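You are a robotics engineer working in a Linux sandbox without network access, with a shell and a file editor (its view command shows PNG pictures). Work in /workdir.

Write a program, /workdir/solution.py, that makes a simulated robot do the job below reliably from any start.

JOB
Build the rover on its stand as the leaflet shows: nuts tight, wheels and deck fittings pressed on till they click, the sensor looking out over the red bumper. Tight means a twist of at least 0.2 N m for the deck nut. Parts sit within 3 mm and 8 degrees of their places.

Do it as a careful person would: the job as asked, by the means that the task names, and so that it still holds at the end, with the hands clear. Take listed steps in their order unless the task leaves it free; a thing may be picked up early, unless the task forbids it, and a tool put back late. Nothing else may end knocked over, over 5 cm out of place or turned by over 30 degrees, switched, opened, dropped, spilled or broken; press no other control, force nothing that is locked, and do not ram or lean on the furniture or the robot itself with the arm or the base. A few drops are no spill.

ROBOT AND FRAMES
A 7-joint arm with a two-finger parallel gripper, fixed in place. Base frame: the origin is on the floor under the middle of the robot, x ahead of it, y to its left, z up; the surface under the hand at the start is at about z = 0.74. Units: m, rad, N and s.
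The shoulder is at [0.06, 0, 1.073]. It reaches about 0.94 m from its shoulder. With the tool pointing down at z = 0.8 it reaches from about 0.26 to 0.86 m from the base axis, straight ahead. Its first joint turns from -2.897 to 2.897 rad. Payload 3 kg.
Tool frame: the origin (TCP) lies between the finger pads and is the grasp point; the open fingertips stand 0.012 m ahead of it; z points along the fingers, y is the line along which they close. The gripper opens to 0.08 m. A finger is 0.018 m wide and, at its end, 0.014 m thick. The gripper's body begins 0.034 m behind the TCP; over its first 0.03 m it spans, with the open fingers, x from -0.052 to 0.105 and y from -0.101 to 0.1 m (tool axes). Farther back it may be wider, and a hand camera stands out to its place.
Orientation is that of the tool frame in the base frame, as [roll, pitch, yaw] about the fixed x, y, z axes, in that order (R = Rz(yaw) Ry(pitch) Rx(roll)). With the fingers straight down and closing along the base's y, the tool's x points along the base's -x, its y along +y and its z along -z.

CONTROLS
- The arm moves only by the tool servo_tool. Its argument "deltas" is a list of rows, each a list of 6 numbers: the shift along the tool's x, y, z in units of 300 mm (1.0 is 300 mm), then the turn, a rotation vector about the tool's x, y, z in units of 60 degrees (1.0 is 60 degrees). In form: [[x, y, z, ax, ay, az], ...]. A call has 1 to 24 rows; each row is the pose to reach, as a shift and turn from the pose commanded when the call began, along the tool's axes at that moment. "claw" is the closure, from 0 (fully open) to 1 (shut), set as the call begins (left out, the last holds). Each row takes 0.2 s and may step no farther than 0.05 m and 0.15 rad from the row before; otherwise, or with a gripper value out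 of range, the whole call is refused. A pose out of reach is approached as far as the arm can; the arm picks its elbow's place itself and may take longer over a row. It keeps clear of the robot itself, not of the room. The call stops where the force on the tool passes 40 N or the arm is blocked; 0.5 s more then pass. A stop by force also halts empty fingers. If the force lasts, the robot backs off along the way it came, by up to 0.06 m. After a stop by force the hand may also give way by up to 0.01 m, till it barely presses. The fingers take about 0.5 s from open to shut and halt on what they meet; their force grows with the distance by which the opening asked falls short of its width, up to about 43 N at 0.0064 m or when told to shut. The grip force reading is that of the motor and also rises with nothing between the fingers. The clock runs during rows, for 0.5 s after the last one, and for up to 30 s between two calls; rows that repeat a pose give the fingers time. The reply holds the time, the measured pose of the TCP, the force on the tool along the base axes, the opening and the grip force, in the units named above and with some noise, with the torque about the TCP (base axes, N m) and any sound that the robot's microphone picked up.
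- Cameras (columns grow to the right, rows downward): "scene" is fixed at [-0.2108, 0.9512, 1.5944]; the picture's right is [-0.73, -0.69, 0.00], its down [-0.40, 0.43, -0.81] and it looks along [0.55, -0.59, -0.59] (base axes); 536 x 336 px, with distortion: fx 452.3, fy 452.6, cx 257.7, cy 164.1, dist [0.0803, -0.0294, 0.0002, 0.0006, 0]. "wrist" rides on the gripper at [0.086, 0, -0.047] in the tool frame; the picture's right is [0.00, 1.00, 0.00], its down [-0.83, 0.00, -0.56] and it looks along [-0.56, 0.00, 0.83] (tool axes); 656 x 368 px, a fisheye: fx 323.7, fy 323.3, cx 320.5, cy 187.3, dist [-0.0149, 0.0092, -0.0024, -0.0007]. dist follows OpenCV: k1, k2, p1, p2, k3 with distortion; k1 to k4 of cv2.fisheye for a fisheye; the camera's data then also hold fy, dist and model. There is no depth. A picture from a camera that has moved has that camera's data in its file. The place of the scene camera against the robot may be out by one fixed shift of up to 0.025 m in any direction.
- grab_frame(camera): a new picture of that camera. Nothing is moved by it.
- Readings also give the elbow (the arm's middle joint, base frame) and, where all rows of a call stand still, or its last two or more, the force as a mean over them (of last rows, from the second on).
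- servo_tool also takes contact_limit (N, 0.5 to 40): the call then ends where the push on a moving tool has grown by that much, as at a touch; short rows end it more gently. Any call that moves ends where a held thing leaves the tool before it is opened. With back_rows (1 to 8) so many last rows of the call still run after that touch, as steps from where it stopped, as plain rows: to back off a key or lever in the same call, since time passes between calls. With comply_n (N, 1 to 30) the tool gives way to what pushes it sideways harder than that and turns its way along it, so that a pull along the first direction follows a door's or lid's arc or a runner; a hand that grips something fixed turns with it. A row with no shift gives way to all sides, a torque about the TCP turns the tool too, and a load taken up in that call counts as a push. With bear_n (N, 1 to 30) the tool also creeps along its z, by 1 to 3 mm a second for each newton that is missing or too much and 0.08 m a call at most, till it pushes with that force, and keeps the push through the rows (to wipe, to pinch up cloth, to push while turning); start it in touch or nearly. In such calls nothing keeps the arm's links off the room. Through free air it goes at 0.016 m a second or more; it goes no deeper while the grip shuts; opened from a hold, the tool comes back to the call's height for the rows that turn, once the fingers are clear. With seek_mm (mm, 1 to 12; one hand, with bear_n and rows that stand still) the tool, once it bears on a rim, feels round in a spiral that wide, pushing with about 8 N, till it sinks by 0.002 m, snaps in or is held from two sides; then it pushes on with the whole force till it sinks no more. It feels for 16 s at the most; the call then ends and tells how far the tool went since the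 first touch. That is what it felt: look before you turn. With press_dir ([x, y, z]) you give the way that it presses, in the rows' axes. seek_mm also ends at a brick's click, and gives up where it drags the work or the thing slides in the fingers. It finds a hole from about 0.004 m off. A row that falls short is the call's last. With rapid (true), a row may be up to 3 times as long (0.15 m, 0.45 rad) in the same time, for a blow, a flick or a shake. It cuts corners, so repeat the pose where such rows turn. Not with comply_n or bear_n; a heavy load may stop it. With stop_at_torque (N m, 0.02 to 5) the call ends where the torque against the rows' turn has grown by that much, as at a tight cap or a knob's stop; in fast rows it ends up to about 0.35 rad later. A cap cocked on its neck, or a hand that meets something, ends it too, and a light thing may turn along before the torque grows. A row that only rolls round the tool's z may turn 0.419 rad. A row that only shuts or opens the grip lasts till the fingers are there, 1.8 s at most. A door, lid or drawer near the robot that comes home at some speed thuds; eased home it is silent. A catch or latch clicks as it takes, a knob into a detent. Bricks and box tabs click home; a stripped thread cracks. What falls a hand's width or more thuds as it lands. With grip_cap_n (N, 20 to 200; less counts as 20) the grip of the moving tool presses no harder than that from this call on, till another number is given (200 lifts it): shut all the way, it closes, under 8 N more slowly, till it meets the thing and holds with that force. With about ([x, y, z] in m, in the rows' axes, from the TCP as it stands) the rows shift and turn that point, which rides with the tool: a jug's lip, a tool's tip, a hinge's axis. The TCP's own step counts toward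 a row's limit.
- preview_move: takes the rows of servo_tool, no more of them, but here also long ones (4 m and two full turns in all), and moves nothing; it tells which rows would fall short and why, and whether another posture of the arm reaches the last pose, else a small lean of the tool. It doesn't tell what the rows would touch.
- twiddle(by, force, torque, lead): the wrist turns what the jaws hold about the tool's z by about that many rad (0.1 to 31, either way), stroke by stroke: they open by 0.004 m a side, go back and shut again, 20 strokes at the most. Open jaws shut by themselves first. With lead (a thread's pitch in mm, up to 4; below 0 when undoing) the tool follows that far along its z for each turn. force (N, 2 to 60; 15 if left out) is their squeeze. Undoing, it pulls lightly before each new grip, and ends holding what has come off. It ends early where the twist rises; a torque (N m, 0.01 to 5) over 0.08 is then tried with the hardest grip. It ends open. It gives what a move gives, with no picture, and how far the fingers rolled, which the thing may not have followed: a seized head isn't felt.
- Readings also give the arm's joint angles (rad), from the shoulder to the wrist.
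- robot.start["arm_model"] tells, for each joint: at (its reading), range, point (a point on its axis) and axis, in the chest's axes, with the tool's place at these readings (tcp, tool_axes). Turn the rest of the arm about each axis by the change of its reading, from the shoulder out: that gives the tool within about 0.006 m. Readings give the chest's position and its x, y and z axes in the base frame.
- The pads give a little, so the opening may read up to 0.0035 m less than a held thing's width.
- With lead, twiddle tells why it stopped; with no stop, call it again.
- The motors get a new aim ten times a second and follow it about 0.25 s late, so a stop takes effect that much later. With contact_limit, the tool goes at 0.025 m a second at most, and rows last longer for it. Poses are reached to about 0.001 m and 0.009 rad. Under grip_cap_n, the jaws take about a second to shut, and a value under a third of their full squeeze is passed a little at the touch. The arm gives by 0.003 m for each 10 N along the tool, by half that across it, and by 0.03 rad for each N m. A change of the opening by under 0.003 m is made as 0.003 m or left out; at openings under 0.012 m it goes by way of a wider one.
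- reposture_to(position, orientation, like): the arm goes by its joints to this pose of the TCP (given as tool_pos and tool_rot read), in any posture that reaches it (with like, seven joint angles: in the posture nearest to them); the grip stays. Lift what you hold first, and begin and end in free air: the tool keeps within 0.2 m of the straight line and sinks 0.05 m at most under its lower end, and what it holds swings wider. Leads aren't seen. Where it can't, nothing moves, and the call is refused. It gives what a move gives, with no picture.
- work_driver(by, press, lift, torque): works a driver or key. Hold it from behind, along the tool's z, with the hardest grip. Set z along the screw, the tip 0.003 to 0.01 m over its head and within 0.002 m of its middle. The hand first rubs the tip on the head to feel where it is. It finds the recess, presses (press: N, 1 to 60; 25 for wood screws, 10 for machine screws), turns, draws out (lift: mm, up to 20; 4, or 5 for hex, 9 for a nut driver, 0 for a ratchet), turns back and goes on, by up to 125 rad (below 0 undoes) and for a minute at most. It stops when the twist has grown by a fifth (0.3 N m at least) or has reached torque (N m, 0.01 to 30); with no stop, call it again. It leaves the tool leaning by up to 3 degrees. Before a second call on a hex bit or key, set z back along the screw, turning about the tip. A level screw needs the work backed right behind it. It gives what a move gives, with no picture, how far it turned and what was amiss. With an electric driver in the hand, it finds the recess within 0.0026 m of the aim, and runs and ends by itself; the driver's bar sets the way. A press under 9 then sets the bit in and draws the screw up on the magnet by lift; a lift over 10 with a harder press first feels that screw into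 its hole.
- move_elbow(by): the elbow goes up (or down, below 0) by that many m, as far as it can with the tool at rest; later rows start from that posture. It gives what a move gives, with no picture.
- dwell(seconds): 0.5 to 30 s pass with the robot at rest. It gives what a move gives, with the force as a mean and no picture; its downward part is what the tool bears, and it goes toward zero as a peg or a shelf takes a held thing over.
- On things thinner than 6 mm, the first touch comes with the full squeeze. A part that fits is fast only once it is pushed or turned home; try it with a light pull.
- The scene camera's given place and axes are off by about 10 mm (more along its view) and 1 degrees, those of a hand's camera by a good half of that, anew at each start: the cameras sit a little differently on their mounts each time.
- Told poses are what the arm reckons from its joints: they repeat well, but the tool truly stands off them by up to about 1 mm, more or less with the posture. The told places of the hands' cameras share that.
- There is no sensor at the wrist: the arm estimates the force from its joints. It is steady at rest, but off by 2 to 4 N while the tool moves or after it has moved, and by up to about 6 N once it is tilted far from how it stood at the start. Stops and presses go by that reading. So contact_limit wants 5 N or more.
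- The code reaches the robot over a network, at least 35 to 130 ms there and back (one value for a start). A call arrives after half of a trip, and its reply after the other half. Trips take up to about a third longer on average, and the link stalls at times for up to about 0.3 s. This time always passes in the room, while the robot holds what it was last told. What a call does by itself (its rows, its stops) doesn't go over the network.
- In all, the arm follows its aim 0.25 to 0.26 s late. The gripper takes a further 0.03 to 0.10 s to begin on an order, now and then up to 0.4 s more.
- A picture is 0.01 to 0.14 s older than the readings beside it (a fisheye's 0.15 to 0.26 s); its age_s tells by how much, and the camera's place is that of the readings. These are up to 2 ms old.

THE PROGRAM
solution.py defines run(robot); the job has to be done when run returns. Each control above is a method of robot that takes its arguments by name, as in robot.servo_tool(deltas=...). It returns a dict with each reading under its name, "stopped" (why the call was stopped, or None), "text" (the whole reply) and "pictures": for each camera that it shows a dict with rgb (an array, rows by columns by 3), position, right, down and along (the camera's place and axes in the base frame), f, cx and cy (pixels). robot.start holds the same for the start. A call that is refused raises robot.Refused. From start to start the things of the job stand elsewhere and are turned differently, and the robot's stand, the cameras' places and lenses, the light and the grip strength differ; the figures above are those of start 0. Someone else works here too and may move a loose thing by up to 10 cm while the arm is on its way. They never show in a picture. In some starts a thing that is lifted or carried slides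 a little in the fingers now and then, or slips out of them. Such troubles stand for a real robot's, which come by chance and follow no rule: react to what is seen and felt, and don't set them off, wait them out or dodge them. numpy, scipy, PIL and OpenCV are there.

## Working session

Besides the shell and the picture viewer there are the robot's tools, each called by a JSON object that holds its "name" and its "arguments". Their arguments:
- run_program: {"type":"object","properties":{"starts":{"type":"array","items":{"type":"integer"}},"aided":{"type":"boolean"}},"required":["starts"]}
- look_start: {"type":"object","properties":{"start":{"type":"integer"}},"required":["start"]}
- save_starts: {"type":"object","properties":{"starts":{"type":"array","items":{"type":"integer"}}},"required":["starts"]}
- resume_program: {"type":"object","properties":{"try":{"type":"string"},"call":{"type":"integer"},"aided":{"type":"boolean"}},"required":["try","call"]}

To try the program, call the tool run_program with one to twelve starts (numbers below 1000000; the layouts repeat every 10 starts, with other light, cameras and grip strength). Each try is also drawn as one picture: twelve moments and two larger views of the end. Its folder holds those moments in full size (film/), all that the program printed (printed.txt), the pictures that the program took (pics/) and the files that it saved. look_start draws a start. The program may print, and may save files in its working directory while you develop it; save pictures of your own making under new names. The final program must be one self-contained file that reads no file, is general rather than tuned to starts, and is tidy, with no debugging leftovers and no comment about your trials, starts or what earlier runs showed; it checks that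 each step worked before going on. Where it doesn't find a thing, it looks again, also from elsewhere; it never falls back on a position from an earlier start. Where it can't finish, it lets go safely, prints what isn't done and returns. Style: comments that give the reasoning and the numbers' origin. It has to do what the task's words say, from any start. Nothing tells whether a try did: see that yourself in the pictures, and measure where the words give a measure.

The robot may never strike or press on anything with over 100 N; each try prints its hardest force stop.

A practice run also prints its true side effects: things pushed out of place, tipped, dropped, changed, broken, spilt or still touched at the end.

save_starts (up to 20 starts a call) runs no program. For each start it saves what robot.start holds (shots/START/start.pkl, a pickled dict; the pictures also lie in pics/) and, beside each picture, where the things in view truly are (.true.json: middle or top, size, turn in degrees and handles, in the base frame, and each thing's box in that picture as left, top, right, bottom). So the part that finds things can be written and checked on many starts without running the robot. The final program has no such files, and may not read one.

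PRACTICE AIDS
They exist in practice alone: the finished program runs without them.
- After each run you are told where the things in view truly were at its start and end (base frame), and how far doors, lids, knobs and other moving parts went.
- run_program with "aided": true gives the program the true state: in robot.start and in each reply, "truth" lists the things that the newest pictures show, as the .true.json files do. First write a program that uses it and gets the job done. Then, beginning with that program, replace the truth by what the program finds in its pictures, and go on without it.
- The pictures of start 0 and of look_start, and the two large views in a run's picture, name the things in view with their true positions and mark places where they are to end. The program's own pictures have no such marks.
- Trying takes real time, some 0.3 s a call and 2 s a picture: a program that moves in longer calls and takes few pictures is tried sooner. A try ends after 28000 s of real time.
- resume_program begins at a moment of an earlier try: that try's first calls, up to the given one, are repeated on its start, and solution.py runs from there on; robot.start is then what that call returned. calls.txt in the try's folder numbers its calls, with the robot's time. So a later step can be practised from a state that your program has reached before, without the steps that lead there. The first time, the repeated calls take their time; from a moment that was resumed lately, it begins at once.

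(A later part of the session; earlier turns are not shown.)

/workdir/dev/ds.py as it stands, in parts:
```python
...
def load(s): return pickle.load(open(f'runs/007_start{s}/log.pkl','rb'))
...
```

```bash
cd /workdir; python3 - <<'EOF'
import glob,cv2,numpy as np
R=[]
for f in glob.glob('runs/00[2356]*/pics/*wrist.png'):
    im=cv2.imread(f); R.append(((im.min(2)>190).mean(),f))
R.sort(reverse=True); print(R[:8])
ims=[cv2.imread(f) for _,f in R[:6]]
cv2.imwrite('v/a.png',np.vstack([np.hstack([cv2.resize(i,(984,552),interpolation=cv2.INTER_CUBIC) for i in ims[k:k+2]]) for k in (0,2,4)]))
EOF
```

```text
[(np.float64(0.02693779825026511), 'runs/003_start0/pics/060_wrist.png'), (np.float64(0.016130368504772005), 'runs/003_start0/pics/022_wrist.png'), (np.float64(0.015823833510074232), 'runs/003_start0/pics/025_wrist.png'), (np.float64(0.01245609093319194), 'runs/003_start0/pics/058_wrist.png'), (np.float64(0.01202114262990456), 'runs/002_start1/pics/000_wrist.png'), (np.float64(0.011428784464475079), 'runs/005_start0/pics/012_wrist.png'), (np.float64(0.011006263255567339), 'runs/005_start0/pics/009_wrist.png'), (np.float64(0.010020380434782608), 'runs/003_start0/pics/063_wrist.png')]
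```

View /workdir/v/a.png

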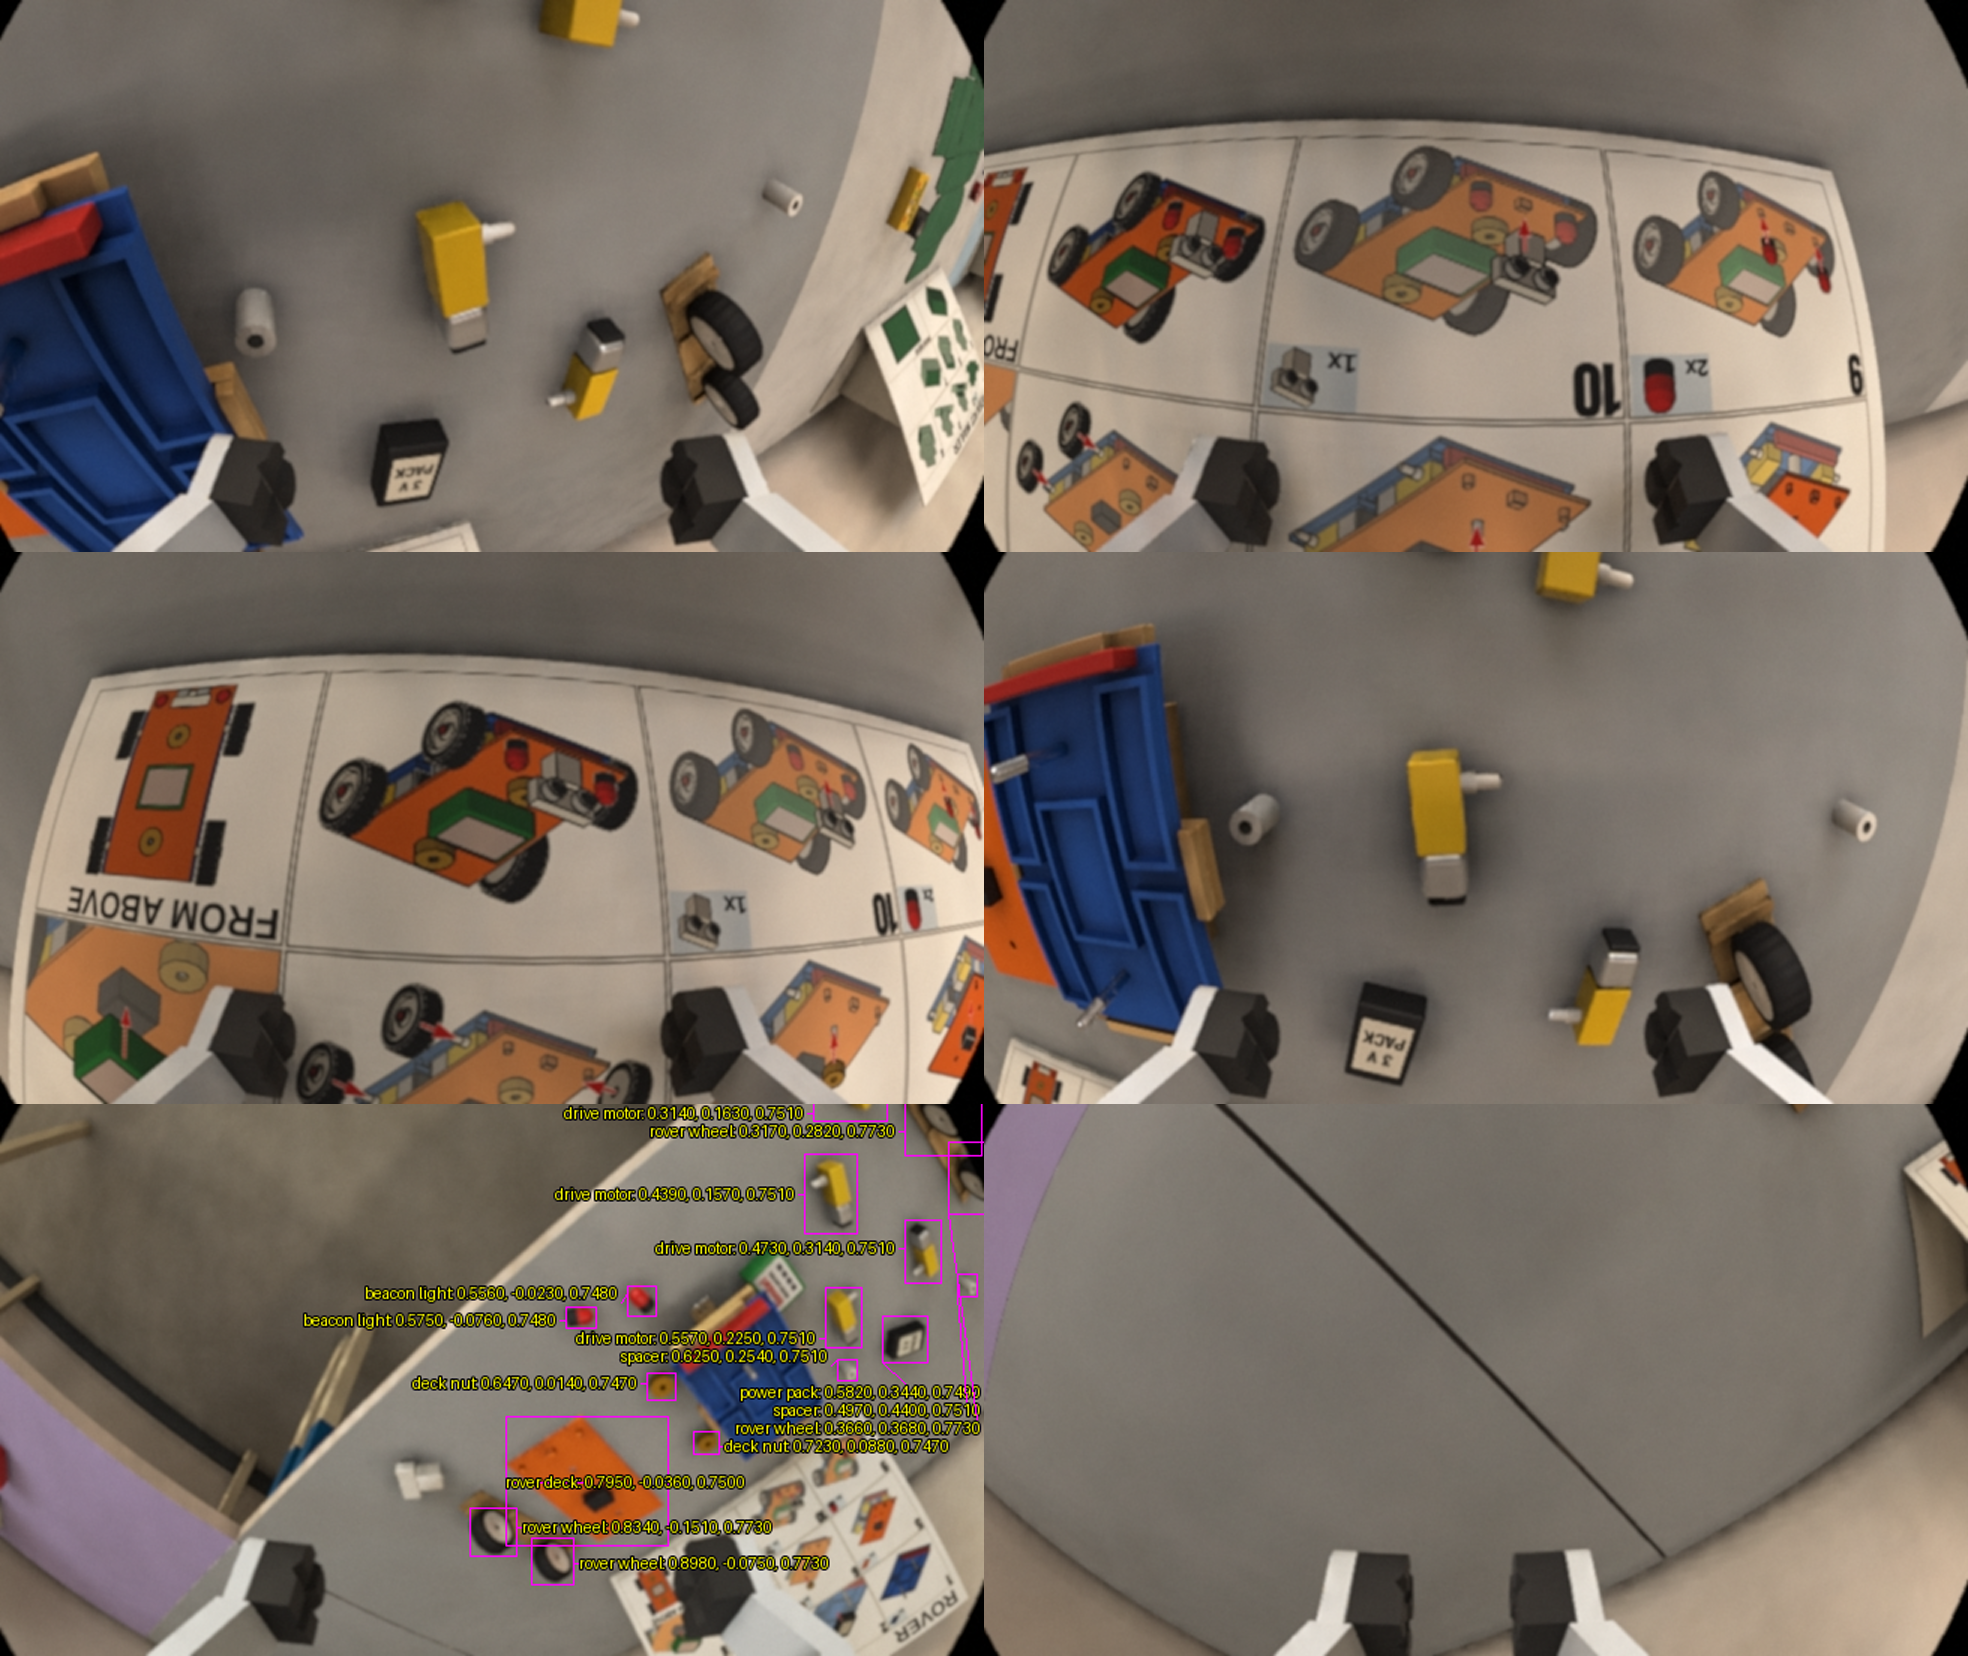

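```bash
cd /workdir; ls runs/021_start2262/pics | head -6; cat > dev/troub.py <<'EOF'
import sys,glob,json,cv2,numpy as np,os
rows=[]
for d in sys.argv[1:]:
    d='runs/'+d
    F=sorted(glob.glob(d+'/pics/*wrist.png')); J=[json.load(open(f[:-4]+'.json')) for f in F]
    calls=[l.split() for l in open(d+'/calls.txt')]; G=[0]+[int(c[0]) for c in calls if c[-1]=='grab_frame']
    z=np.array([j['position'][2] for j in J])
    print(d,len(F),len(G)); i=12
    while i<len(F)-2:
        if (z[i:i+3]>0.93).all() and G[i+2]-G[i]<9 and G[i]-G[i-1]<25 and not (z[i-1]>0.93 and G[i]-G[i-1]<4):
            print('  review at pic',i,'call',G[i],'prev call',G[i-1], [ (c[1]) for c in calls[G[i-1]-1:G[i]]])
            ims=[cv2.imread(F[k])[:, 100:556] for k in (i-1,i,i+1)]
            cv2.putText(ims[0],f'{d[-4:]} call {G[i-1]}',(5,20),0,0.7,(0,0,255),2)
            rows.append(np.hstack(ims)); i+=3
        else: i+=1
for k in range(0,len(rows),4): cv2.imwrite(f'v/t{k//4}.png',np.vstack(rows[k:k+4]))
print(len(rows))
EOF
python3 dev/troub.py 021_start2151 021_start2262 021_start2373 021_start2484 021_start2595 021_start2717 021_start2828 021_start2939
```

```text
000_scene.json
000_scene.png
000_wrist.json
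000_wrist.png
002_wrist.json
002_wrist.png
runs/021_start2151 91 91
  review at pic 42 call 206 prev call 191 ['427.6', '428.7', '431.1', '432.6', '433.4', '495.5', '564.8', '623.2', '624.8', '625.8', '626.9', '628.0', '629.2', '630.2', '631.7', '632.5']
  review at pic 66 call 325 prev call 317 ['1017.9', '1021.3', '1022.9', '1024.6', '1025.4', '1026.4', '1027.8', '1032.2', '1033.0']
  review at pic 70 call 341 prev call 332 ['1049.8', '1053.1', '1054.7', '1056.3', '1059.4', '1060.2', '1061.6', '1063.0', '1066.2', '1067.0']
  review at pic 80 call 399 prev call 397 ['1189.5', '1193.7', '1194.6']
runs/021_start2262 90 90
  review at pic 24 call 74 prev call 68 ['141.1', '144.6', '145.7', '146.9', '148.2', '151.7', '152.4']
  review at pic 45 call 180 prev call 159 ['326.8', '327.7', '329.9', '330.9', '331.6', '392.9', '452.7', '512.0', '513.7', '514.6', '515.6', '519.3', '520.3', '584.1', '585.7', '586.6', '587.5', '588.6', '589.9', '590.8', '592.2', '592.9']
  review at pic 71 call 310 prev call 308 ['1050.5', '1055.5', '1056.3']
  review at pic 76 call 329 prev call 327 ['1090.4', '1092.7', '1093.5']
runs/021_start2373 83 83
  review at pic 18 call 55 prev call 49 ['111.4', '115.0', '116.1', '117.3', '118.7', '122.5', '123.2']
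  review at pic 37 call 140 prev call 138 ['301.1', '302.2', '303.0']
runs/021_start2484 87 87
  review at pic 35 call 151 prev call 143 ['291.9', '295.5', '296.4', '298.4', '299.2', '300.5', '301.9', '305.1', '305.9']
  review at pic 47 call 209 prev call 203 ['424.0', '427.4', '428.4', '429.4', '430.7', '432.7', '433.5']
runs/021_start2595 88 88
  review at pic 29 call 122 prev call 115 ['269.1', '270.2', '272.4', '273.7', '283.2', '284.3', '285.7', '286.5']
  review at pic 49 call 230 prev call 213 ['482.2', '483.2', '485.3', '486.5', '488.7', '489.8', '490.6', '554.4', '615.6', '651.1', '653.1', '654.1', '655.1', '656.2', '657.2', '658.3', '659.7', '660.5']
  review at pic 75 call 355 prev call 353 ['1056.9', '1060.7', '1061.5']
runs/021_start2717 81 81
runs/021_start2828 78 78
  review at pic 72 call 361 prev call 359 ['1066.8', '1068.1', '1068.9']
runs/021_start2939 81 81
  review at pic 74 call 384 prev call 382 ['1101.0', '1104.6', '1105.4']
17
```

```bash
cd /workdir; cat > dev/pp.py <<'EOF'
import sys,glob,cv2,numpy as np
rows=[]
for a in sys.argv[2:]:
    s,c=a.split(':'); d=f'runs/{sys.argv[1]}_start{s}'
    F=sorted(glob.glob(d+'/pics/*wrist.png'),key=lambda f:int(f.split('/')[-1].split('_')[0]))
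    G=[0]+[int(l.split()[0]) for l in open(d+'/calls.txt') if 'grab_frame' in l]
    i=G.index(int(c)); ims=[cv2.imread(F[k])[:, 100:556] for k in (i-1,i,i+1,i+2)]
    for im,k in zip(ims,(i-1,i,i+1,i+2)): cv2.putText(im,f'{s} call {G[k]}',(5,20),0,0.7,(0,0,255),2)
    rows.append(np.hstack(ims))
cv2.imwrite('v/a.png',np.vstack(rows))
EOF
python3 dev/pp.py 021 2262:68 2373:49 2484:203 2484:143
```

```text
(no output)
```

View /workdir/v/a.png

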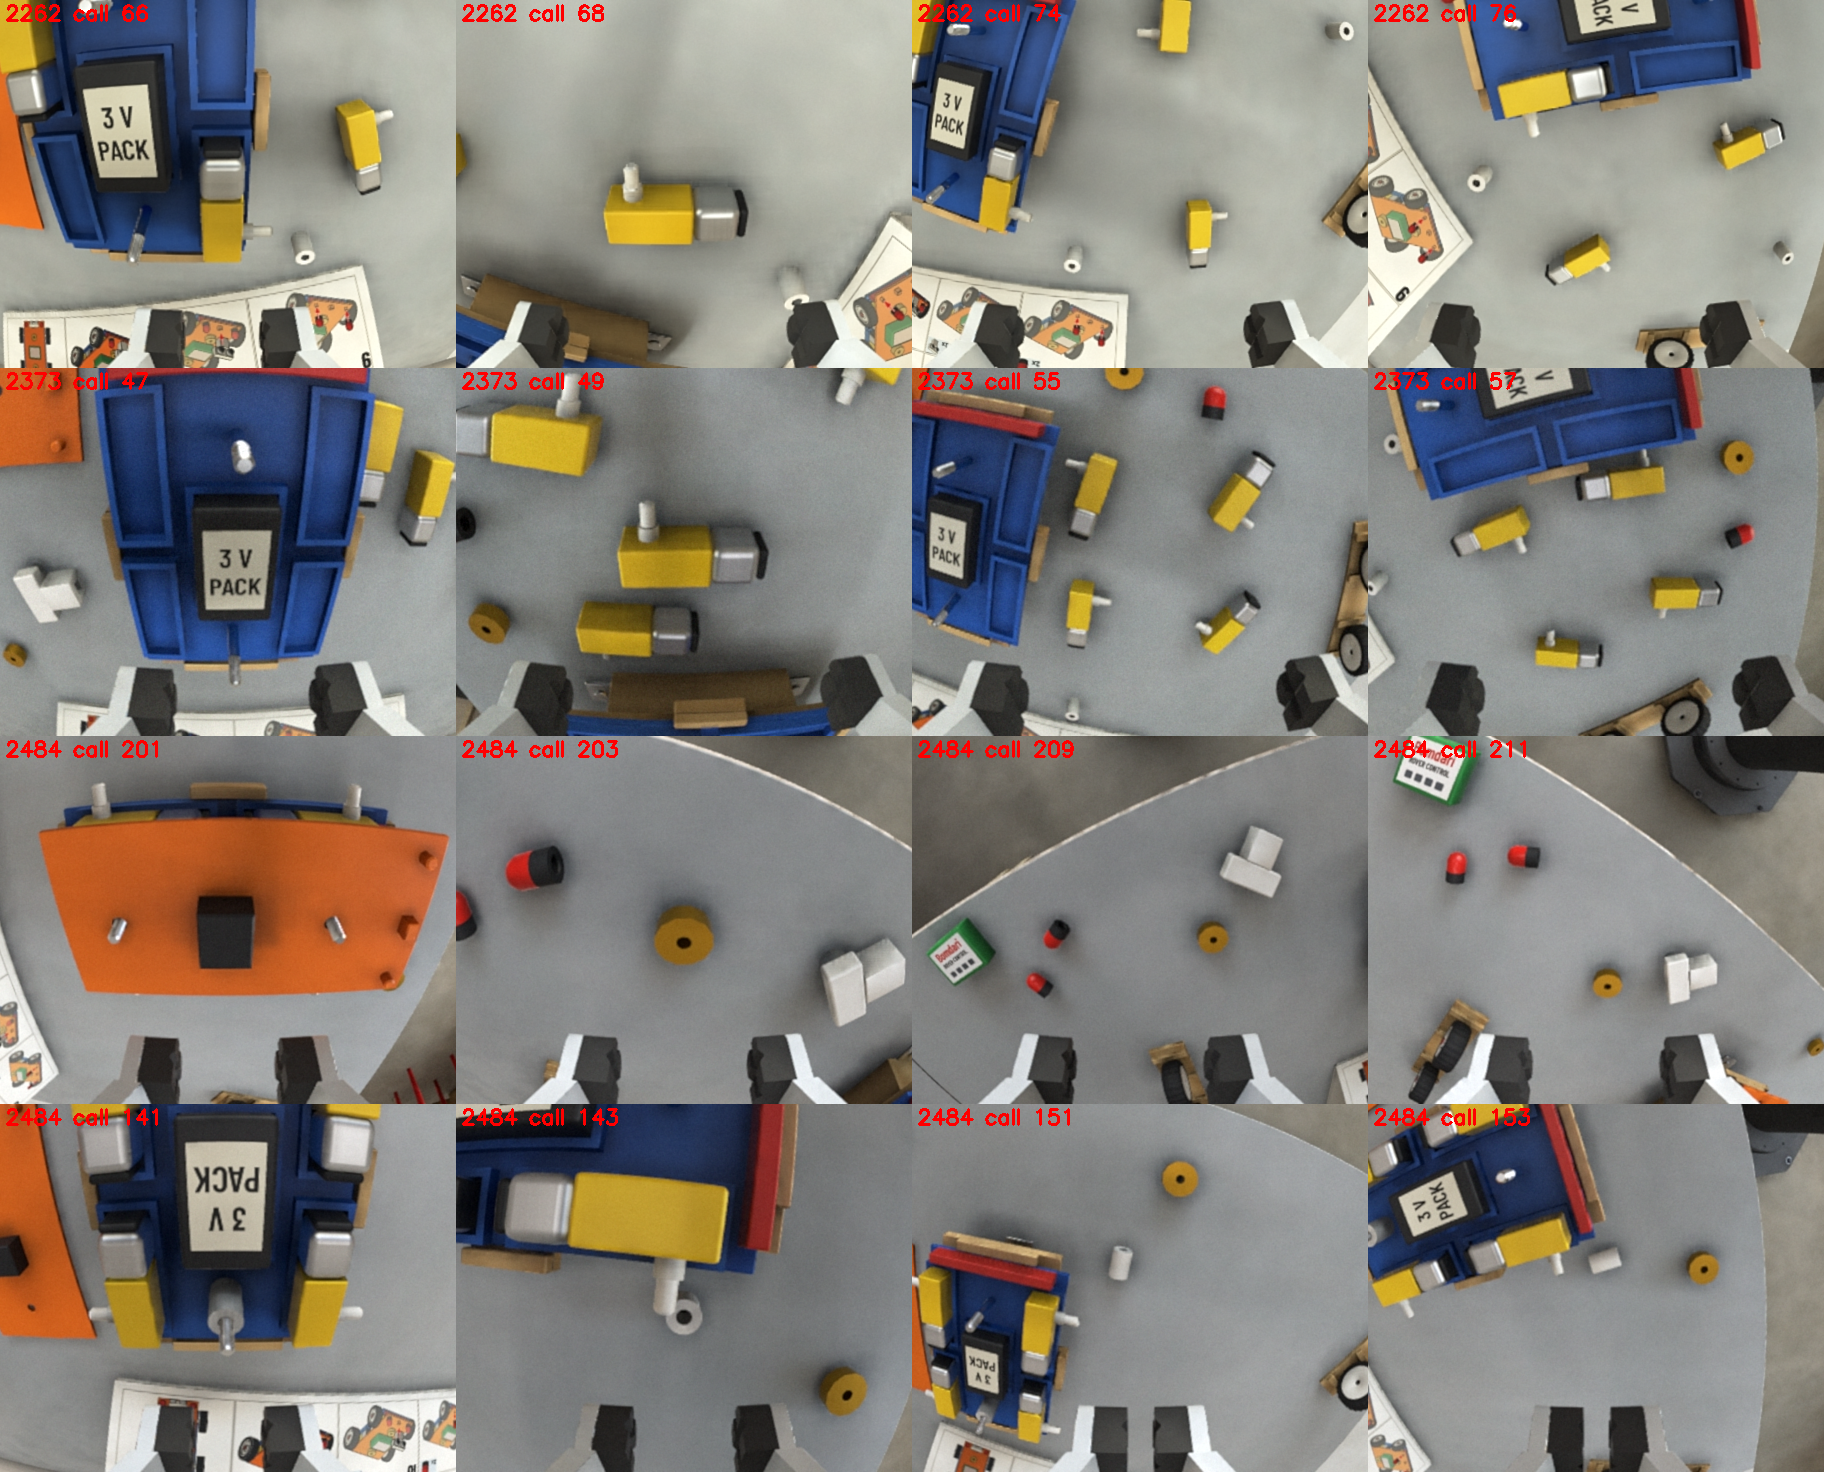

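```bash
cd /workdir; python3 dev/pp.py 021 2151:397 2262:308 2262:327 2595:353 2828:359 2939:382; python3 -c "
import cv2; im=cv2.imread('v/a.png'); cv2.imwrite('v/a.png',cv2.resize(im,None,fx=0.85,fy=0.85,interpolation=cv2.INTER_AREA))"
```

```text
(no output)
```

View /workdir/v/a.png

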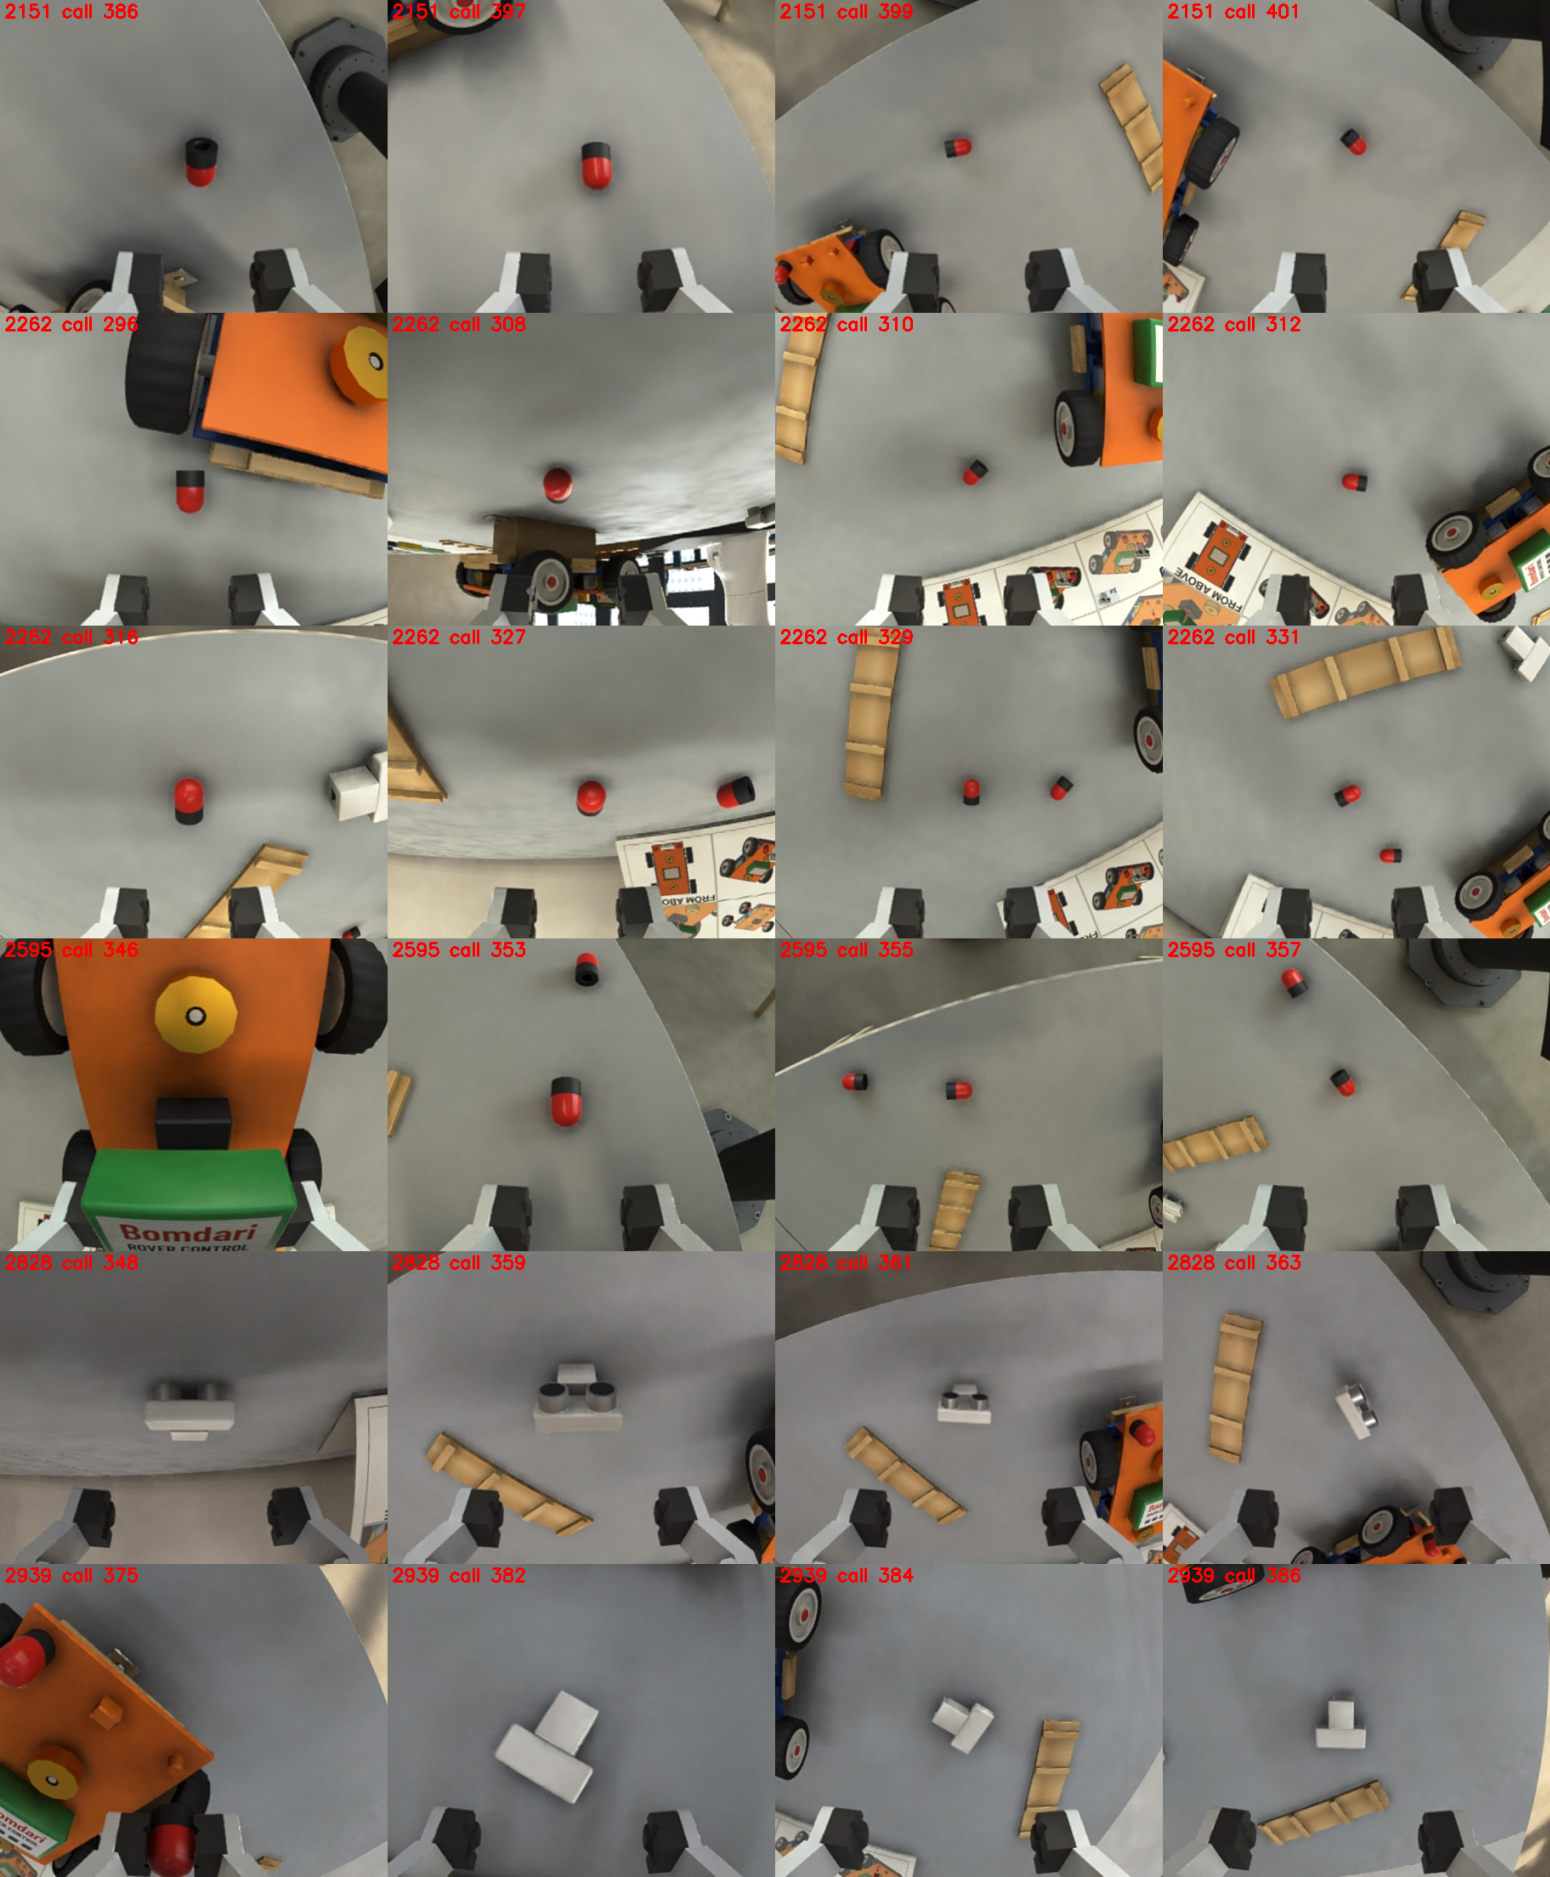

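```bash
cd /workdir; cat dev/dry.py; cat dev/sim.py | head -150; cat dev/ds.py
```

```text
"""planner + travel dry run. args: layouts (0-9 real, >=10 synthetic)"""
exec(open('dev/lib.py').read())
W={k%10:v for k,v in pickle.load(open('dev/worlds.pkl','rb')).items()}
START=pickle.load(open('shots/0/start.pkl','rb'))
def cradles(parts): return [Body(CRADLE,pose([*p.T[:2,3],TABLE_Z])@rot_z(heading(p.T[:,2])+np.pi/2)) for p in parts if p.kind.name=='wheel']
def world(n):
    if n<10:
        C,lf,ps=W[n];return C,lf,[Part(KINDS[k],T) for k,T in ps]
    rng=np.random.default_rng(n);C,lf,_=W[n%10];U=rng.uniform
    parts=[];fixed=[Body(CHASSIS,C),Body(STAND,C),Body(LEAFLET,lf)];h=heading(C[:,0])
    def far(T,k):
        m=apply(T,KINDS[k].shape.middle);return np.hypot(m[0]-0.06,m[1])>0.875 or np.hypot(m[0],m[1])<0.35
    def at(k,x,y,yaw,rest=0): return pose([*apply(C,[x,y,0])[:2],0])@rot_z(h+yaw*DEG)@KINDS[k].laid[rest]
    def ok(ps,g=0.02):
        for p in ps:
            P=apply(p.T,p.shape.points)
            if far(p.T,p.kind.name) or min(b.distance(P).min() for b in fixed[1:]+parts)<g or fixed[0].distance(P).min()<0.004: return False
            x,y,_=apply(inv(C),p.middle)
            if abs(x)<0.105 and abs(y)<0.063: return False
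        return True
    def add(f,g=0.02):
        for _ in range(2000):
            ps=f()
            if ok(ps,g): parts.extend(ps);fixed.extend(cradles(ps));return
        raise Exception('layout')
    add(lambda:[Part(KINDS['deck'],at('deck',U(-.07,.05),U(.108,.22),rng.choice([0,0,0,90,-90])+U(-11,11)))])
    def pair(s):
        x,y,a=U(-.1,.1),s*U(.27,.4),U(-32,32);f=rng.choice([0,180])
        return [Part(KINDS['wheel'],at('wheel',x+d*np.cos(a*DEG),y+d*np.sin(a*DEG),a+f)) for d in (-.05,.05)]
    add(lambda:pair(1));add(lambda:pair(-1))
    for i in range(4): add(lambda:[Part(KINDS['motor'],at('motor',U(-.11,.17),U(-.3,0),U(-35,35)+180*(i%2),i//2))],0.012)
    for k,y in (('power pack',(-.46,0)),('spacer',(-.44,0)),('spacer',(-.44,0)),('control unit',(-.08,.45)),('nut',(-.12,.45)),('nut',(-.12,.45)),('beacon',(-.15,.46)),('beacon',(-.15,.46)),('sensor',(0,.4))):
        add(lambda:[Part(KINDS[k],at(k,U(-.22,.2),U(*y),U(0,360)))])
    return C,lf,parts
class Fake:
    class Refused(Exception): pass
    def __init__(s):
        s.start=dict(START);s.kin=Kinematics(START);s.q=np.array(START['joint angles']);s.T=Arm(s).T;s.t=0;s.w=0.08;s.trace=[]
    def servo_tool(s,deltas,claw=None,**k):
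        o=s.T;last=np.zeros(6);text=''
        if not 0<len(deltas)<=24: raise s.Refused('rows')
        for d in deltas:
            d=np.array(d)*np.r_[[.3]*3,[60*DEG]*3];a,b=gap(twist(last),twist(d));last=d
            if a>0.05 or b>0.15: raise s.Refused(f'step {a} {b}')
            q=s.q.copy();q[2]*=0.9
            q,ok=s.kin.solve([o@twist(d)],q,0.0);s.q=q[0];s.t+=0.2
            if not ok[0]: s.T=s.kin.forward(q)[0][0];text='out of reach';print('      fake miss',mm(inv(s.T)@o@twist(d)),s.q);break
            s.T=o@twist(d);s.trace.append(s.T)
        if claw is not None: s.w=0.08*(1-claw)
        s.t+=0.6
        return {'tool_pos':s.T[:3,3],'tool_rot':Rotation.from_matrix(s.T[:3,:3]).as_euler('xyz'),'joint angles':s.q,'grip_width':s.w,'stopped':None,'text':text,'force':[0,0,0]}
class DryHand(Hand):
    def go(s,goal,*a):
        arm=s.arm;r=arm.robot;t=r.t;r.trace=[];c=time.process_time()
        arm.travel(goal,s.scene.room(),*a);s.job.cpu=max(s.job.cpu,time.process_time()-c)
        if arm.load:
            z=[apply(T@inv(arm.hold),arm.load.shape.points)[:,2].min()-TABLE_Z for T in r.trace]
            s.job.Z+=z;return f't{r.t-t:.1f} z {np.round(np.array(z[::2])*1000).astype(int).tolist()}'
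    def take(s,part,g,planner):
        arm=s.arm;s.job.n+=1
        if s.job.n>60: raise Exception('loop')
        s.job.msg=f"{part.kind.name} at {np.round(apply(inv(s.scene.chassis.T),part.middle)[:2]*1000)} r{np.hypot(*part.middle[:2]):.2f} lean {lean(part.T@g.hold)/DEG:.0f} op+{(g.opening-g.width)*1000:.0f} w{g.width*1000:.0f} cost {g.cost:.1f}"
        tool=part.T@g.hold
        s.go(tool@shift(z=-planner.hover),g.opening)
        assert arm.line(tool),'descent'
        arm.grip(g.width);arm.load,arm.hold=part,g.hold
        assert arm.rows([moved(tool,e) for e in g.exit]),'exit'
        return True
    def put(s,T):
        arm=s.arm;m=s.go(moved(T@arm.hold,0.033*EZ));assert arm.line(T@arm.hold),'put'
        s.job.say('MOVE',s.job.msg,'->',np.round(apply(inv(s.scene.chassis.T),T[:3,3])[:2]*1000),f'lean {lean(T@arm.hold)/DEG:.0f}',m)
        arm.load.T=T;arm.load=None;assert arm.line(arm.T@shift(z=-HOVER)),'back'
    def install(s,seat,goal):
        arm=s.arm;C=s.scene.chassis.T;tool=C@goal@arm.hold;part=arm.load
        m=s.go(moved(tool,-C[:3,:3]@seat.way*(seat.entry+0.025)));assert arm.line(tool),'seat'
        if VERB>1:s.job.say('fit',s.job.msg,f'lean {lean(tool)/DEG:.0f}',m)
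        arm.load=None;part.T,part.fitted,seat.part=C@goal,True,part;assert arm.line(arm.T@shift(z=-HOVER)),'back'
class Dry(Job):
    def __init__(s,r):
        Job.__init__(s,r);s.hand=DryHand(s.arm,s.scene);s.hand.job=s;s.Z=[];s.cpu=0
    def say(s,*a):
        if VERB:print('   ',*a,f'[{time.process_time()-s.t0:.0f}]',flush=True)
_note=note
def note(*a):
    if 'dry.py' not in sys.argv[0] or str(a[0]).startswith('travel'):_note(*a)
import os;VERB=int(os.environ.get('V',1))
def make(n,cls=Dry,robot=None):
    C,lf,parts=world(n);job=cls(robot or Fake());sc=job.scene;job.n=0;job.t0=time.process_time();job.msg=''
    sc.chassis=Part(ROVER,C);sc.leaflet=Body(LEAFLET,lf);sc.fixed=[sc.chassis,Body(STAND,C)]+cradles(parts);sc.parts=parts
    sc.table=cv2.convexHull(np.vstack([apply(b.T,b.shape.points)[:,:2] for b in sc.bodies()]).astype(np.float32))
    return job
def dry(n):
    job=make(n);sc=job.scene;bad=0
    if VERB:print('layout',n)
    for step in job.steps:
        try:
            while not all(z.part for z in step): job.advance(step[0].kind)
        except (Trouble,AssertionError) as e:
            bad+=1;k=step[0].kind
            print('  FAIL',n,e,[(np.round(apply(inv(sc.chassis.T),p.middle)[:2]*1000),round(float(np.hypot(p.middle[0]-0.06,p.middle[1])),2)) for p in sc.loose(k)] if 'no way to take' in str(e) else job.msg+' '+traceback.format_exc().split('\n')[-8 if isinstance(e,Trouble) else -4].strip(),flush=True)
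            job.arm.load=None;job.arm.robot.__init__();job.arm.reading=job.arm.robot.start
            for p,z in zip(sc.loose(k),[z for z in step if not z.part]):p.T=sc.chassis.T@z.T;p.fitted=True;z.part=p
    print('done',n,'bad',bad,'takes',job.n,'simt',round(job.arm.robot.t),'cpu',round(time.process_time()-job.t0),'maxtravelcpu',round(job.cpu,1),'carry rows',len(job.Z),'z pct',np.round(np.percentile(job.Z,[25,50,75,95,100])*1000),flush=True)
if __name__=='__main__' and 'dry.py' in sys.argv[0]:
    for a in sys.argv[1:]: dry(int(a))
"""logic test on a crude fake world with rendering. args: layout [p_move p_slide p_slip] ; env S=1 runs the survey"""
exec(open('dev/dry.py').read())
class Sim(Fake):
    def __init__(s,n,ps=(0,0,0)):
        Fake.__init__(s);s.C,lf,s.parts=world(n);s.fixed=[Body(CHASSIS,s.C),Body(STAND,s.C),Body(LEAFLET,lf)]+cradles(s.parts)
        s.rng=np.random.default_rng(n+int(os.environ.get('SEED',0)));s.held=None;s.ps=ps;s.seats=[z for st in seats() for z in st];s.turned=0
        s.cam=dict(START['pictures']['wrist']);P=Picture(s.cam);P.T=np.eye(4)
        u,v=np.meshgrid(np.arange(656),np.arange(368));s.rays=P.rays(np.dstack([u,v]).reshape(-1,2))
        s.mount=inv(s.T)@P.told
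        s.start['pictures']=dict(scene=s.render(START['pictures']['scene']),wrist=s.grab_frame()['pictures']['wrist'])
    def render(s,cam,rays=None):
        P=Picture(cam);h,w=cam['rgb'].shape[:2]
        rays=P.rays(np.dstack(np.meshgrid(np.arange(w),np.arange(h))).reshape(-1,2)) if rays is None else rays@P.T[:3,:3].T
        d,c,nm,o=cast(s.fixed+s.parts+fingers(s.T,s.w),P.eye,rays)
        im=(RGB[c]*(0.72+0.28*nm[:,2:])*135).reshape(h,w,3).astype(np.float32)
        return {**cam,'rgb':np.clip(cv2.GaussianBlur(im,(5,5),0.8)+s.rng.normal(0,2,im.shape),0,255).astype(np.uint8)}
    def grab_frame(s,camera=None):
        T=s.T@s.mount;s.cam.update(position=T[:3,3],right=T[:3,0],down=T[:3,1],along=T[:3,2])
        return {'pictures':{'wrist':s.render(s.cam,s.rays)},'truth':[dict(name=p.kind.name,centre=p.middle) for p in s.parts]}
    def reply(s,text='',stopped=None):
        return {'clock':s.t,'tool_pos':s.T[:3,3],'tool_rot':Rotation.from_matrix(s.T[:3,:3]).as_euler('xyz'),'joint angles':s.q,'grip_width':s.w,'stopped':stopped,'text':text,'force':[0,0,0],'wrist_torque':0}
    def dwell(s,seconds): return s.reply()
    def twiddle(s,**k): s.turned+=1;s.w=0.039;return s.reply('torque asked' if s.turned%3==0 else '')
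    def seat(s,p):
        for z in s.seats:
            if z.kind is p.kind and not z.part:
                way=s.C[:3,:3]@z.way;d=(s.C@z.T)[:3,3]-p.T[:3,3];sh=d@way;lat=d-sh*way
                if np.linalg.norm(lat)<0.012 and -0.01<sh<z.entry+0.004: return z,way,sh,lat
    def drop(s,p):
        r=s.seat(p)
        if r and r[2]<r[0].entry-0.002 and np.linalg.norm(r[3])<0.003:
            p.T=min((s.C@r[0].T@S for S in p.kind.alike),key=lambda T:gap(T,p.T)[1]);r[0].part=p;p.fitted=True;return
        R=max((R@S for R in p.kind.rests for S in p.kind.alike),key=lambda R:R[2,:3]@p.T[2,:3])
        M=(p.T[:3,:3]@R[:3,:3].T);p.T=pose([*p.middle[:2],0])@rot_z(np.arctan2(M[1,0]-M[0,1],M[0,0]+M[1,1]))@R
        if p.kind.name=='wheel' and any(np.linalg.norm(c.middle[:2]-p.middle[:2])<0.008 for c in s.fixed[3:]): p.T=moved(p.T,0.005*EZ)
    def scatter(s,p,rests,reach):
        for _ in range(500):
            T=pose([*(p.middle[:2]+s.rng.uniform(-reach,reach,2)),0])@rot_z(s.rng.uniform(0,7))@rests[s.rng.integers(len(rests))];reach*=1.01
            P=apply(T,p.shape.points)
            if min(b.distance(P).min() for b in s.fixed+s.parts if b is not p)>0.012 and 0.36<np.hypot(*T[:2,3])<0.85: p.T=T;return
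    def servo_tool(s,deltas,claw=None,contact_limit=None,bear_n=None,seek_mm=None,press_dir=None,stop_at_torque=None):
        if stop_at_torque: return s.reply('torque grew','x')
        if claw is not None:
            w=0.08*(1-claw)
            if s.held and w>s.w: s.drop(s.held);s.held=None
            elif not s.held:
                for p in s.parts:
                    P=apply(inv(s.T)@p.T,p.shape.points);P=P[(abs(P[:,0])<0.009)&(P[:,2]<0.012)&(P[:,2]>-0.007)&(abs(P[:,1])<s.w/2+0.001)]
                    if len(P) and np.ptp(P[:,1])>w:
                        w=np.ptp(P[:,1])
                        if not p.fitted: p.T=moved(p.T,-s.T[:3,1]*(P[:,1].max()+P[:,1].min())/2);s.held=p;s.rel=inv(s.T)@p.T
                        else: assert p.kind.name=='nut'
            else: w=s.w
            s.w=w
        if bear_n and s.held and (r:=s.seat(s.held)):
            z,way,sh,lat=r
            if np.linalg.norm(lat)<(seek_mm or 1)*MM:
                s.T=moved(s.T,lat+way*(sh-z.loose));s.held.T=s.T@s.rel;return s.reply('heard: snap'*z.clicks,'sank')
            return s.reply()
        o=s.T;last=np.zeros(6)
        if not 0<len(deltas)<=24: raise s.Refused('rows')
        for d in deltas:
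            d=np.array(d)*np.r_[[.3]*3,[60*DEG]*3];a,b=gap(twist(last),twist(d));last=d
            if a>0.05 or b>0.15: raise s.Refused(f'step {a} {b}')
        far=np.linalg.norm(np.array(deltas[-1][:3]))*0.3>0.1
        if far and not s.held and s.rng.random()<s.ps[0]:
            end=(o@twist(d))[:3,3];c=[p for p in s.parts if not p.fitted and p.kind.name!='wheel' and np.linalg.norm(p.middle-end)<0.08]
            if c: print('  ## moved',c[0].kind.name);s.scatter(c[0],[resting(c[0].shape,c[0].T)],0.07)
        for i,d in enumerate(deltas):
            goal=o@twist(np.array(d)*np.r_[[.3]*3,[60*DEG]*3]);T0=s.T;s.t+=0.2
            q=s.q.copy();q[2]*=0.9;q,ok=s.kin.solve([goal],q,0.0);s.q=q[0]
            if not ok[0]: s.T=s.kin.forward(q)[0][0];return s.reply('out of reach')
            for t in np.linspace(0,1,8 if contact_limit else 2)[1:]:
                s.T=blend(T0,goal,t)
                if s.held:
                    p=s.held;p.T=s.T@s.rel
                    if contact_limit and (r:=s.seat(p)):
                        z,way,sh,lat=r;inn=np.linalg.norm(lat)<0.0008
                        if sh<(z.loose if inn else z.entry-0.0005): return s.reply('heard: snap'*int(z.clicks and inn),'touch')
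                    elif contact_limit and goal[2,3]<T0[2,3] and apply(p.T,p.shape.points)[:,2].min()<TABLE_Z-0.0005: return s.reply('','touch')
            if s.held and far and i==len(deltas)//2:
                if s.rng.random()<s.ps[1]: s.rel=shift(s.rng.normal(0,.003),0,s.rng.uniform(0,.003))@rot_y(s.rng.normal(0,.07))@s.rel;print('  ## slid')
                elif s.rng.random()<s.ps[2]:
                    p=s.held;s.held=None;s.w=0;print('  ## slipped',p.kind.name);s.scatter(p,p.kind.rests,0.05);return s.reply('heard: thud; left the tool','left the tool')
            c=Room([b for b in s.fixed+s.parts if b is not s.held],None).clearance(s.T,s.w+0.002)
            if c==0 and not s.turned%3: print('  ## HAND COLLIDES',s.T[:3,3])
        s.t+=0.6
        return s.reply()
time.sleep=lambda t:None
def checkpoint(*a):pass
n=int(sys.argv[1]);sim=Sim(n,[float(a) for a in sys.argv[2:]] or (0,0,0))
class Spy2:
    def __getattr__(s,k):
        f=getattr(sim,k)
        if k!='grab_frame': return f
        def g(**a): r=f();DEV['truth']=r['truth'];DEV['clock']=sim.t;return r
        return g
job=Job(Spy2()) if os.environ.get('S') else make(n,Job,Spy2())
DEV['troubles']=-100
DEV['model']={k:START[k] for k in ("arm_model", "chest position", "chest axes")}
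_n2=note
def note(*a):
    _n2(*a)
    if a[0]=='TROUBLE' and 'no way' in str(a[1]):
        job.hand.grasp=None;pickle.dump(freeze(job),open('v/simfail%d.pkl'%n,'wb'));DEV['nw']=DEV.get('nw',0)+1
        if DEV['nw']>1: print('RESULT stuck');sys.exit()
if not job.scene.chassis: job.scene.survey()
for step in job.steps: job.do(step)
job.stand_clear()
print('RESULT',n,sum(bool(z.part) for z in sim.seats),'of 18')
import pickle,json,numpy as np
STARTS=[0,1,12,23,4,5,6,7,38,29]
def load(s): return pickle.load(open(f'runs/007_start{s}/log.pkl','rb'))
TRUTH={int(k):v for k,v in json.load(open('dev/truth.json')).items()}
```

```bash
cd /workdir; export OMP_NUM_THREADS=1; (V=0 nohup nice -n 19 timeout 3300 python3 dev/dry.py $(seq 200 229) > v/syn1.txt 2>&1 &); (V=0 nohup nice -n 19 timeout 3300 python3 dev/dry.py $(seq 230 259) > v/syn2.txt 2>&1 &); cmp solution.py v/final_021.py
```

```text
(no output)
```

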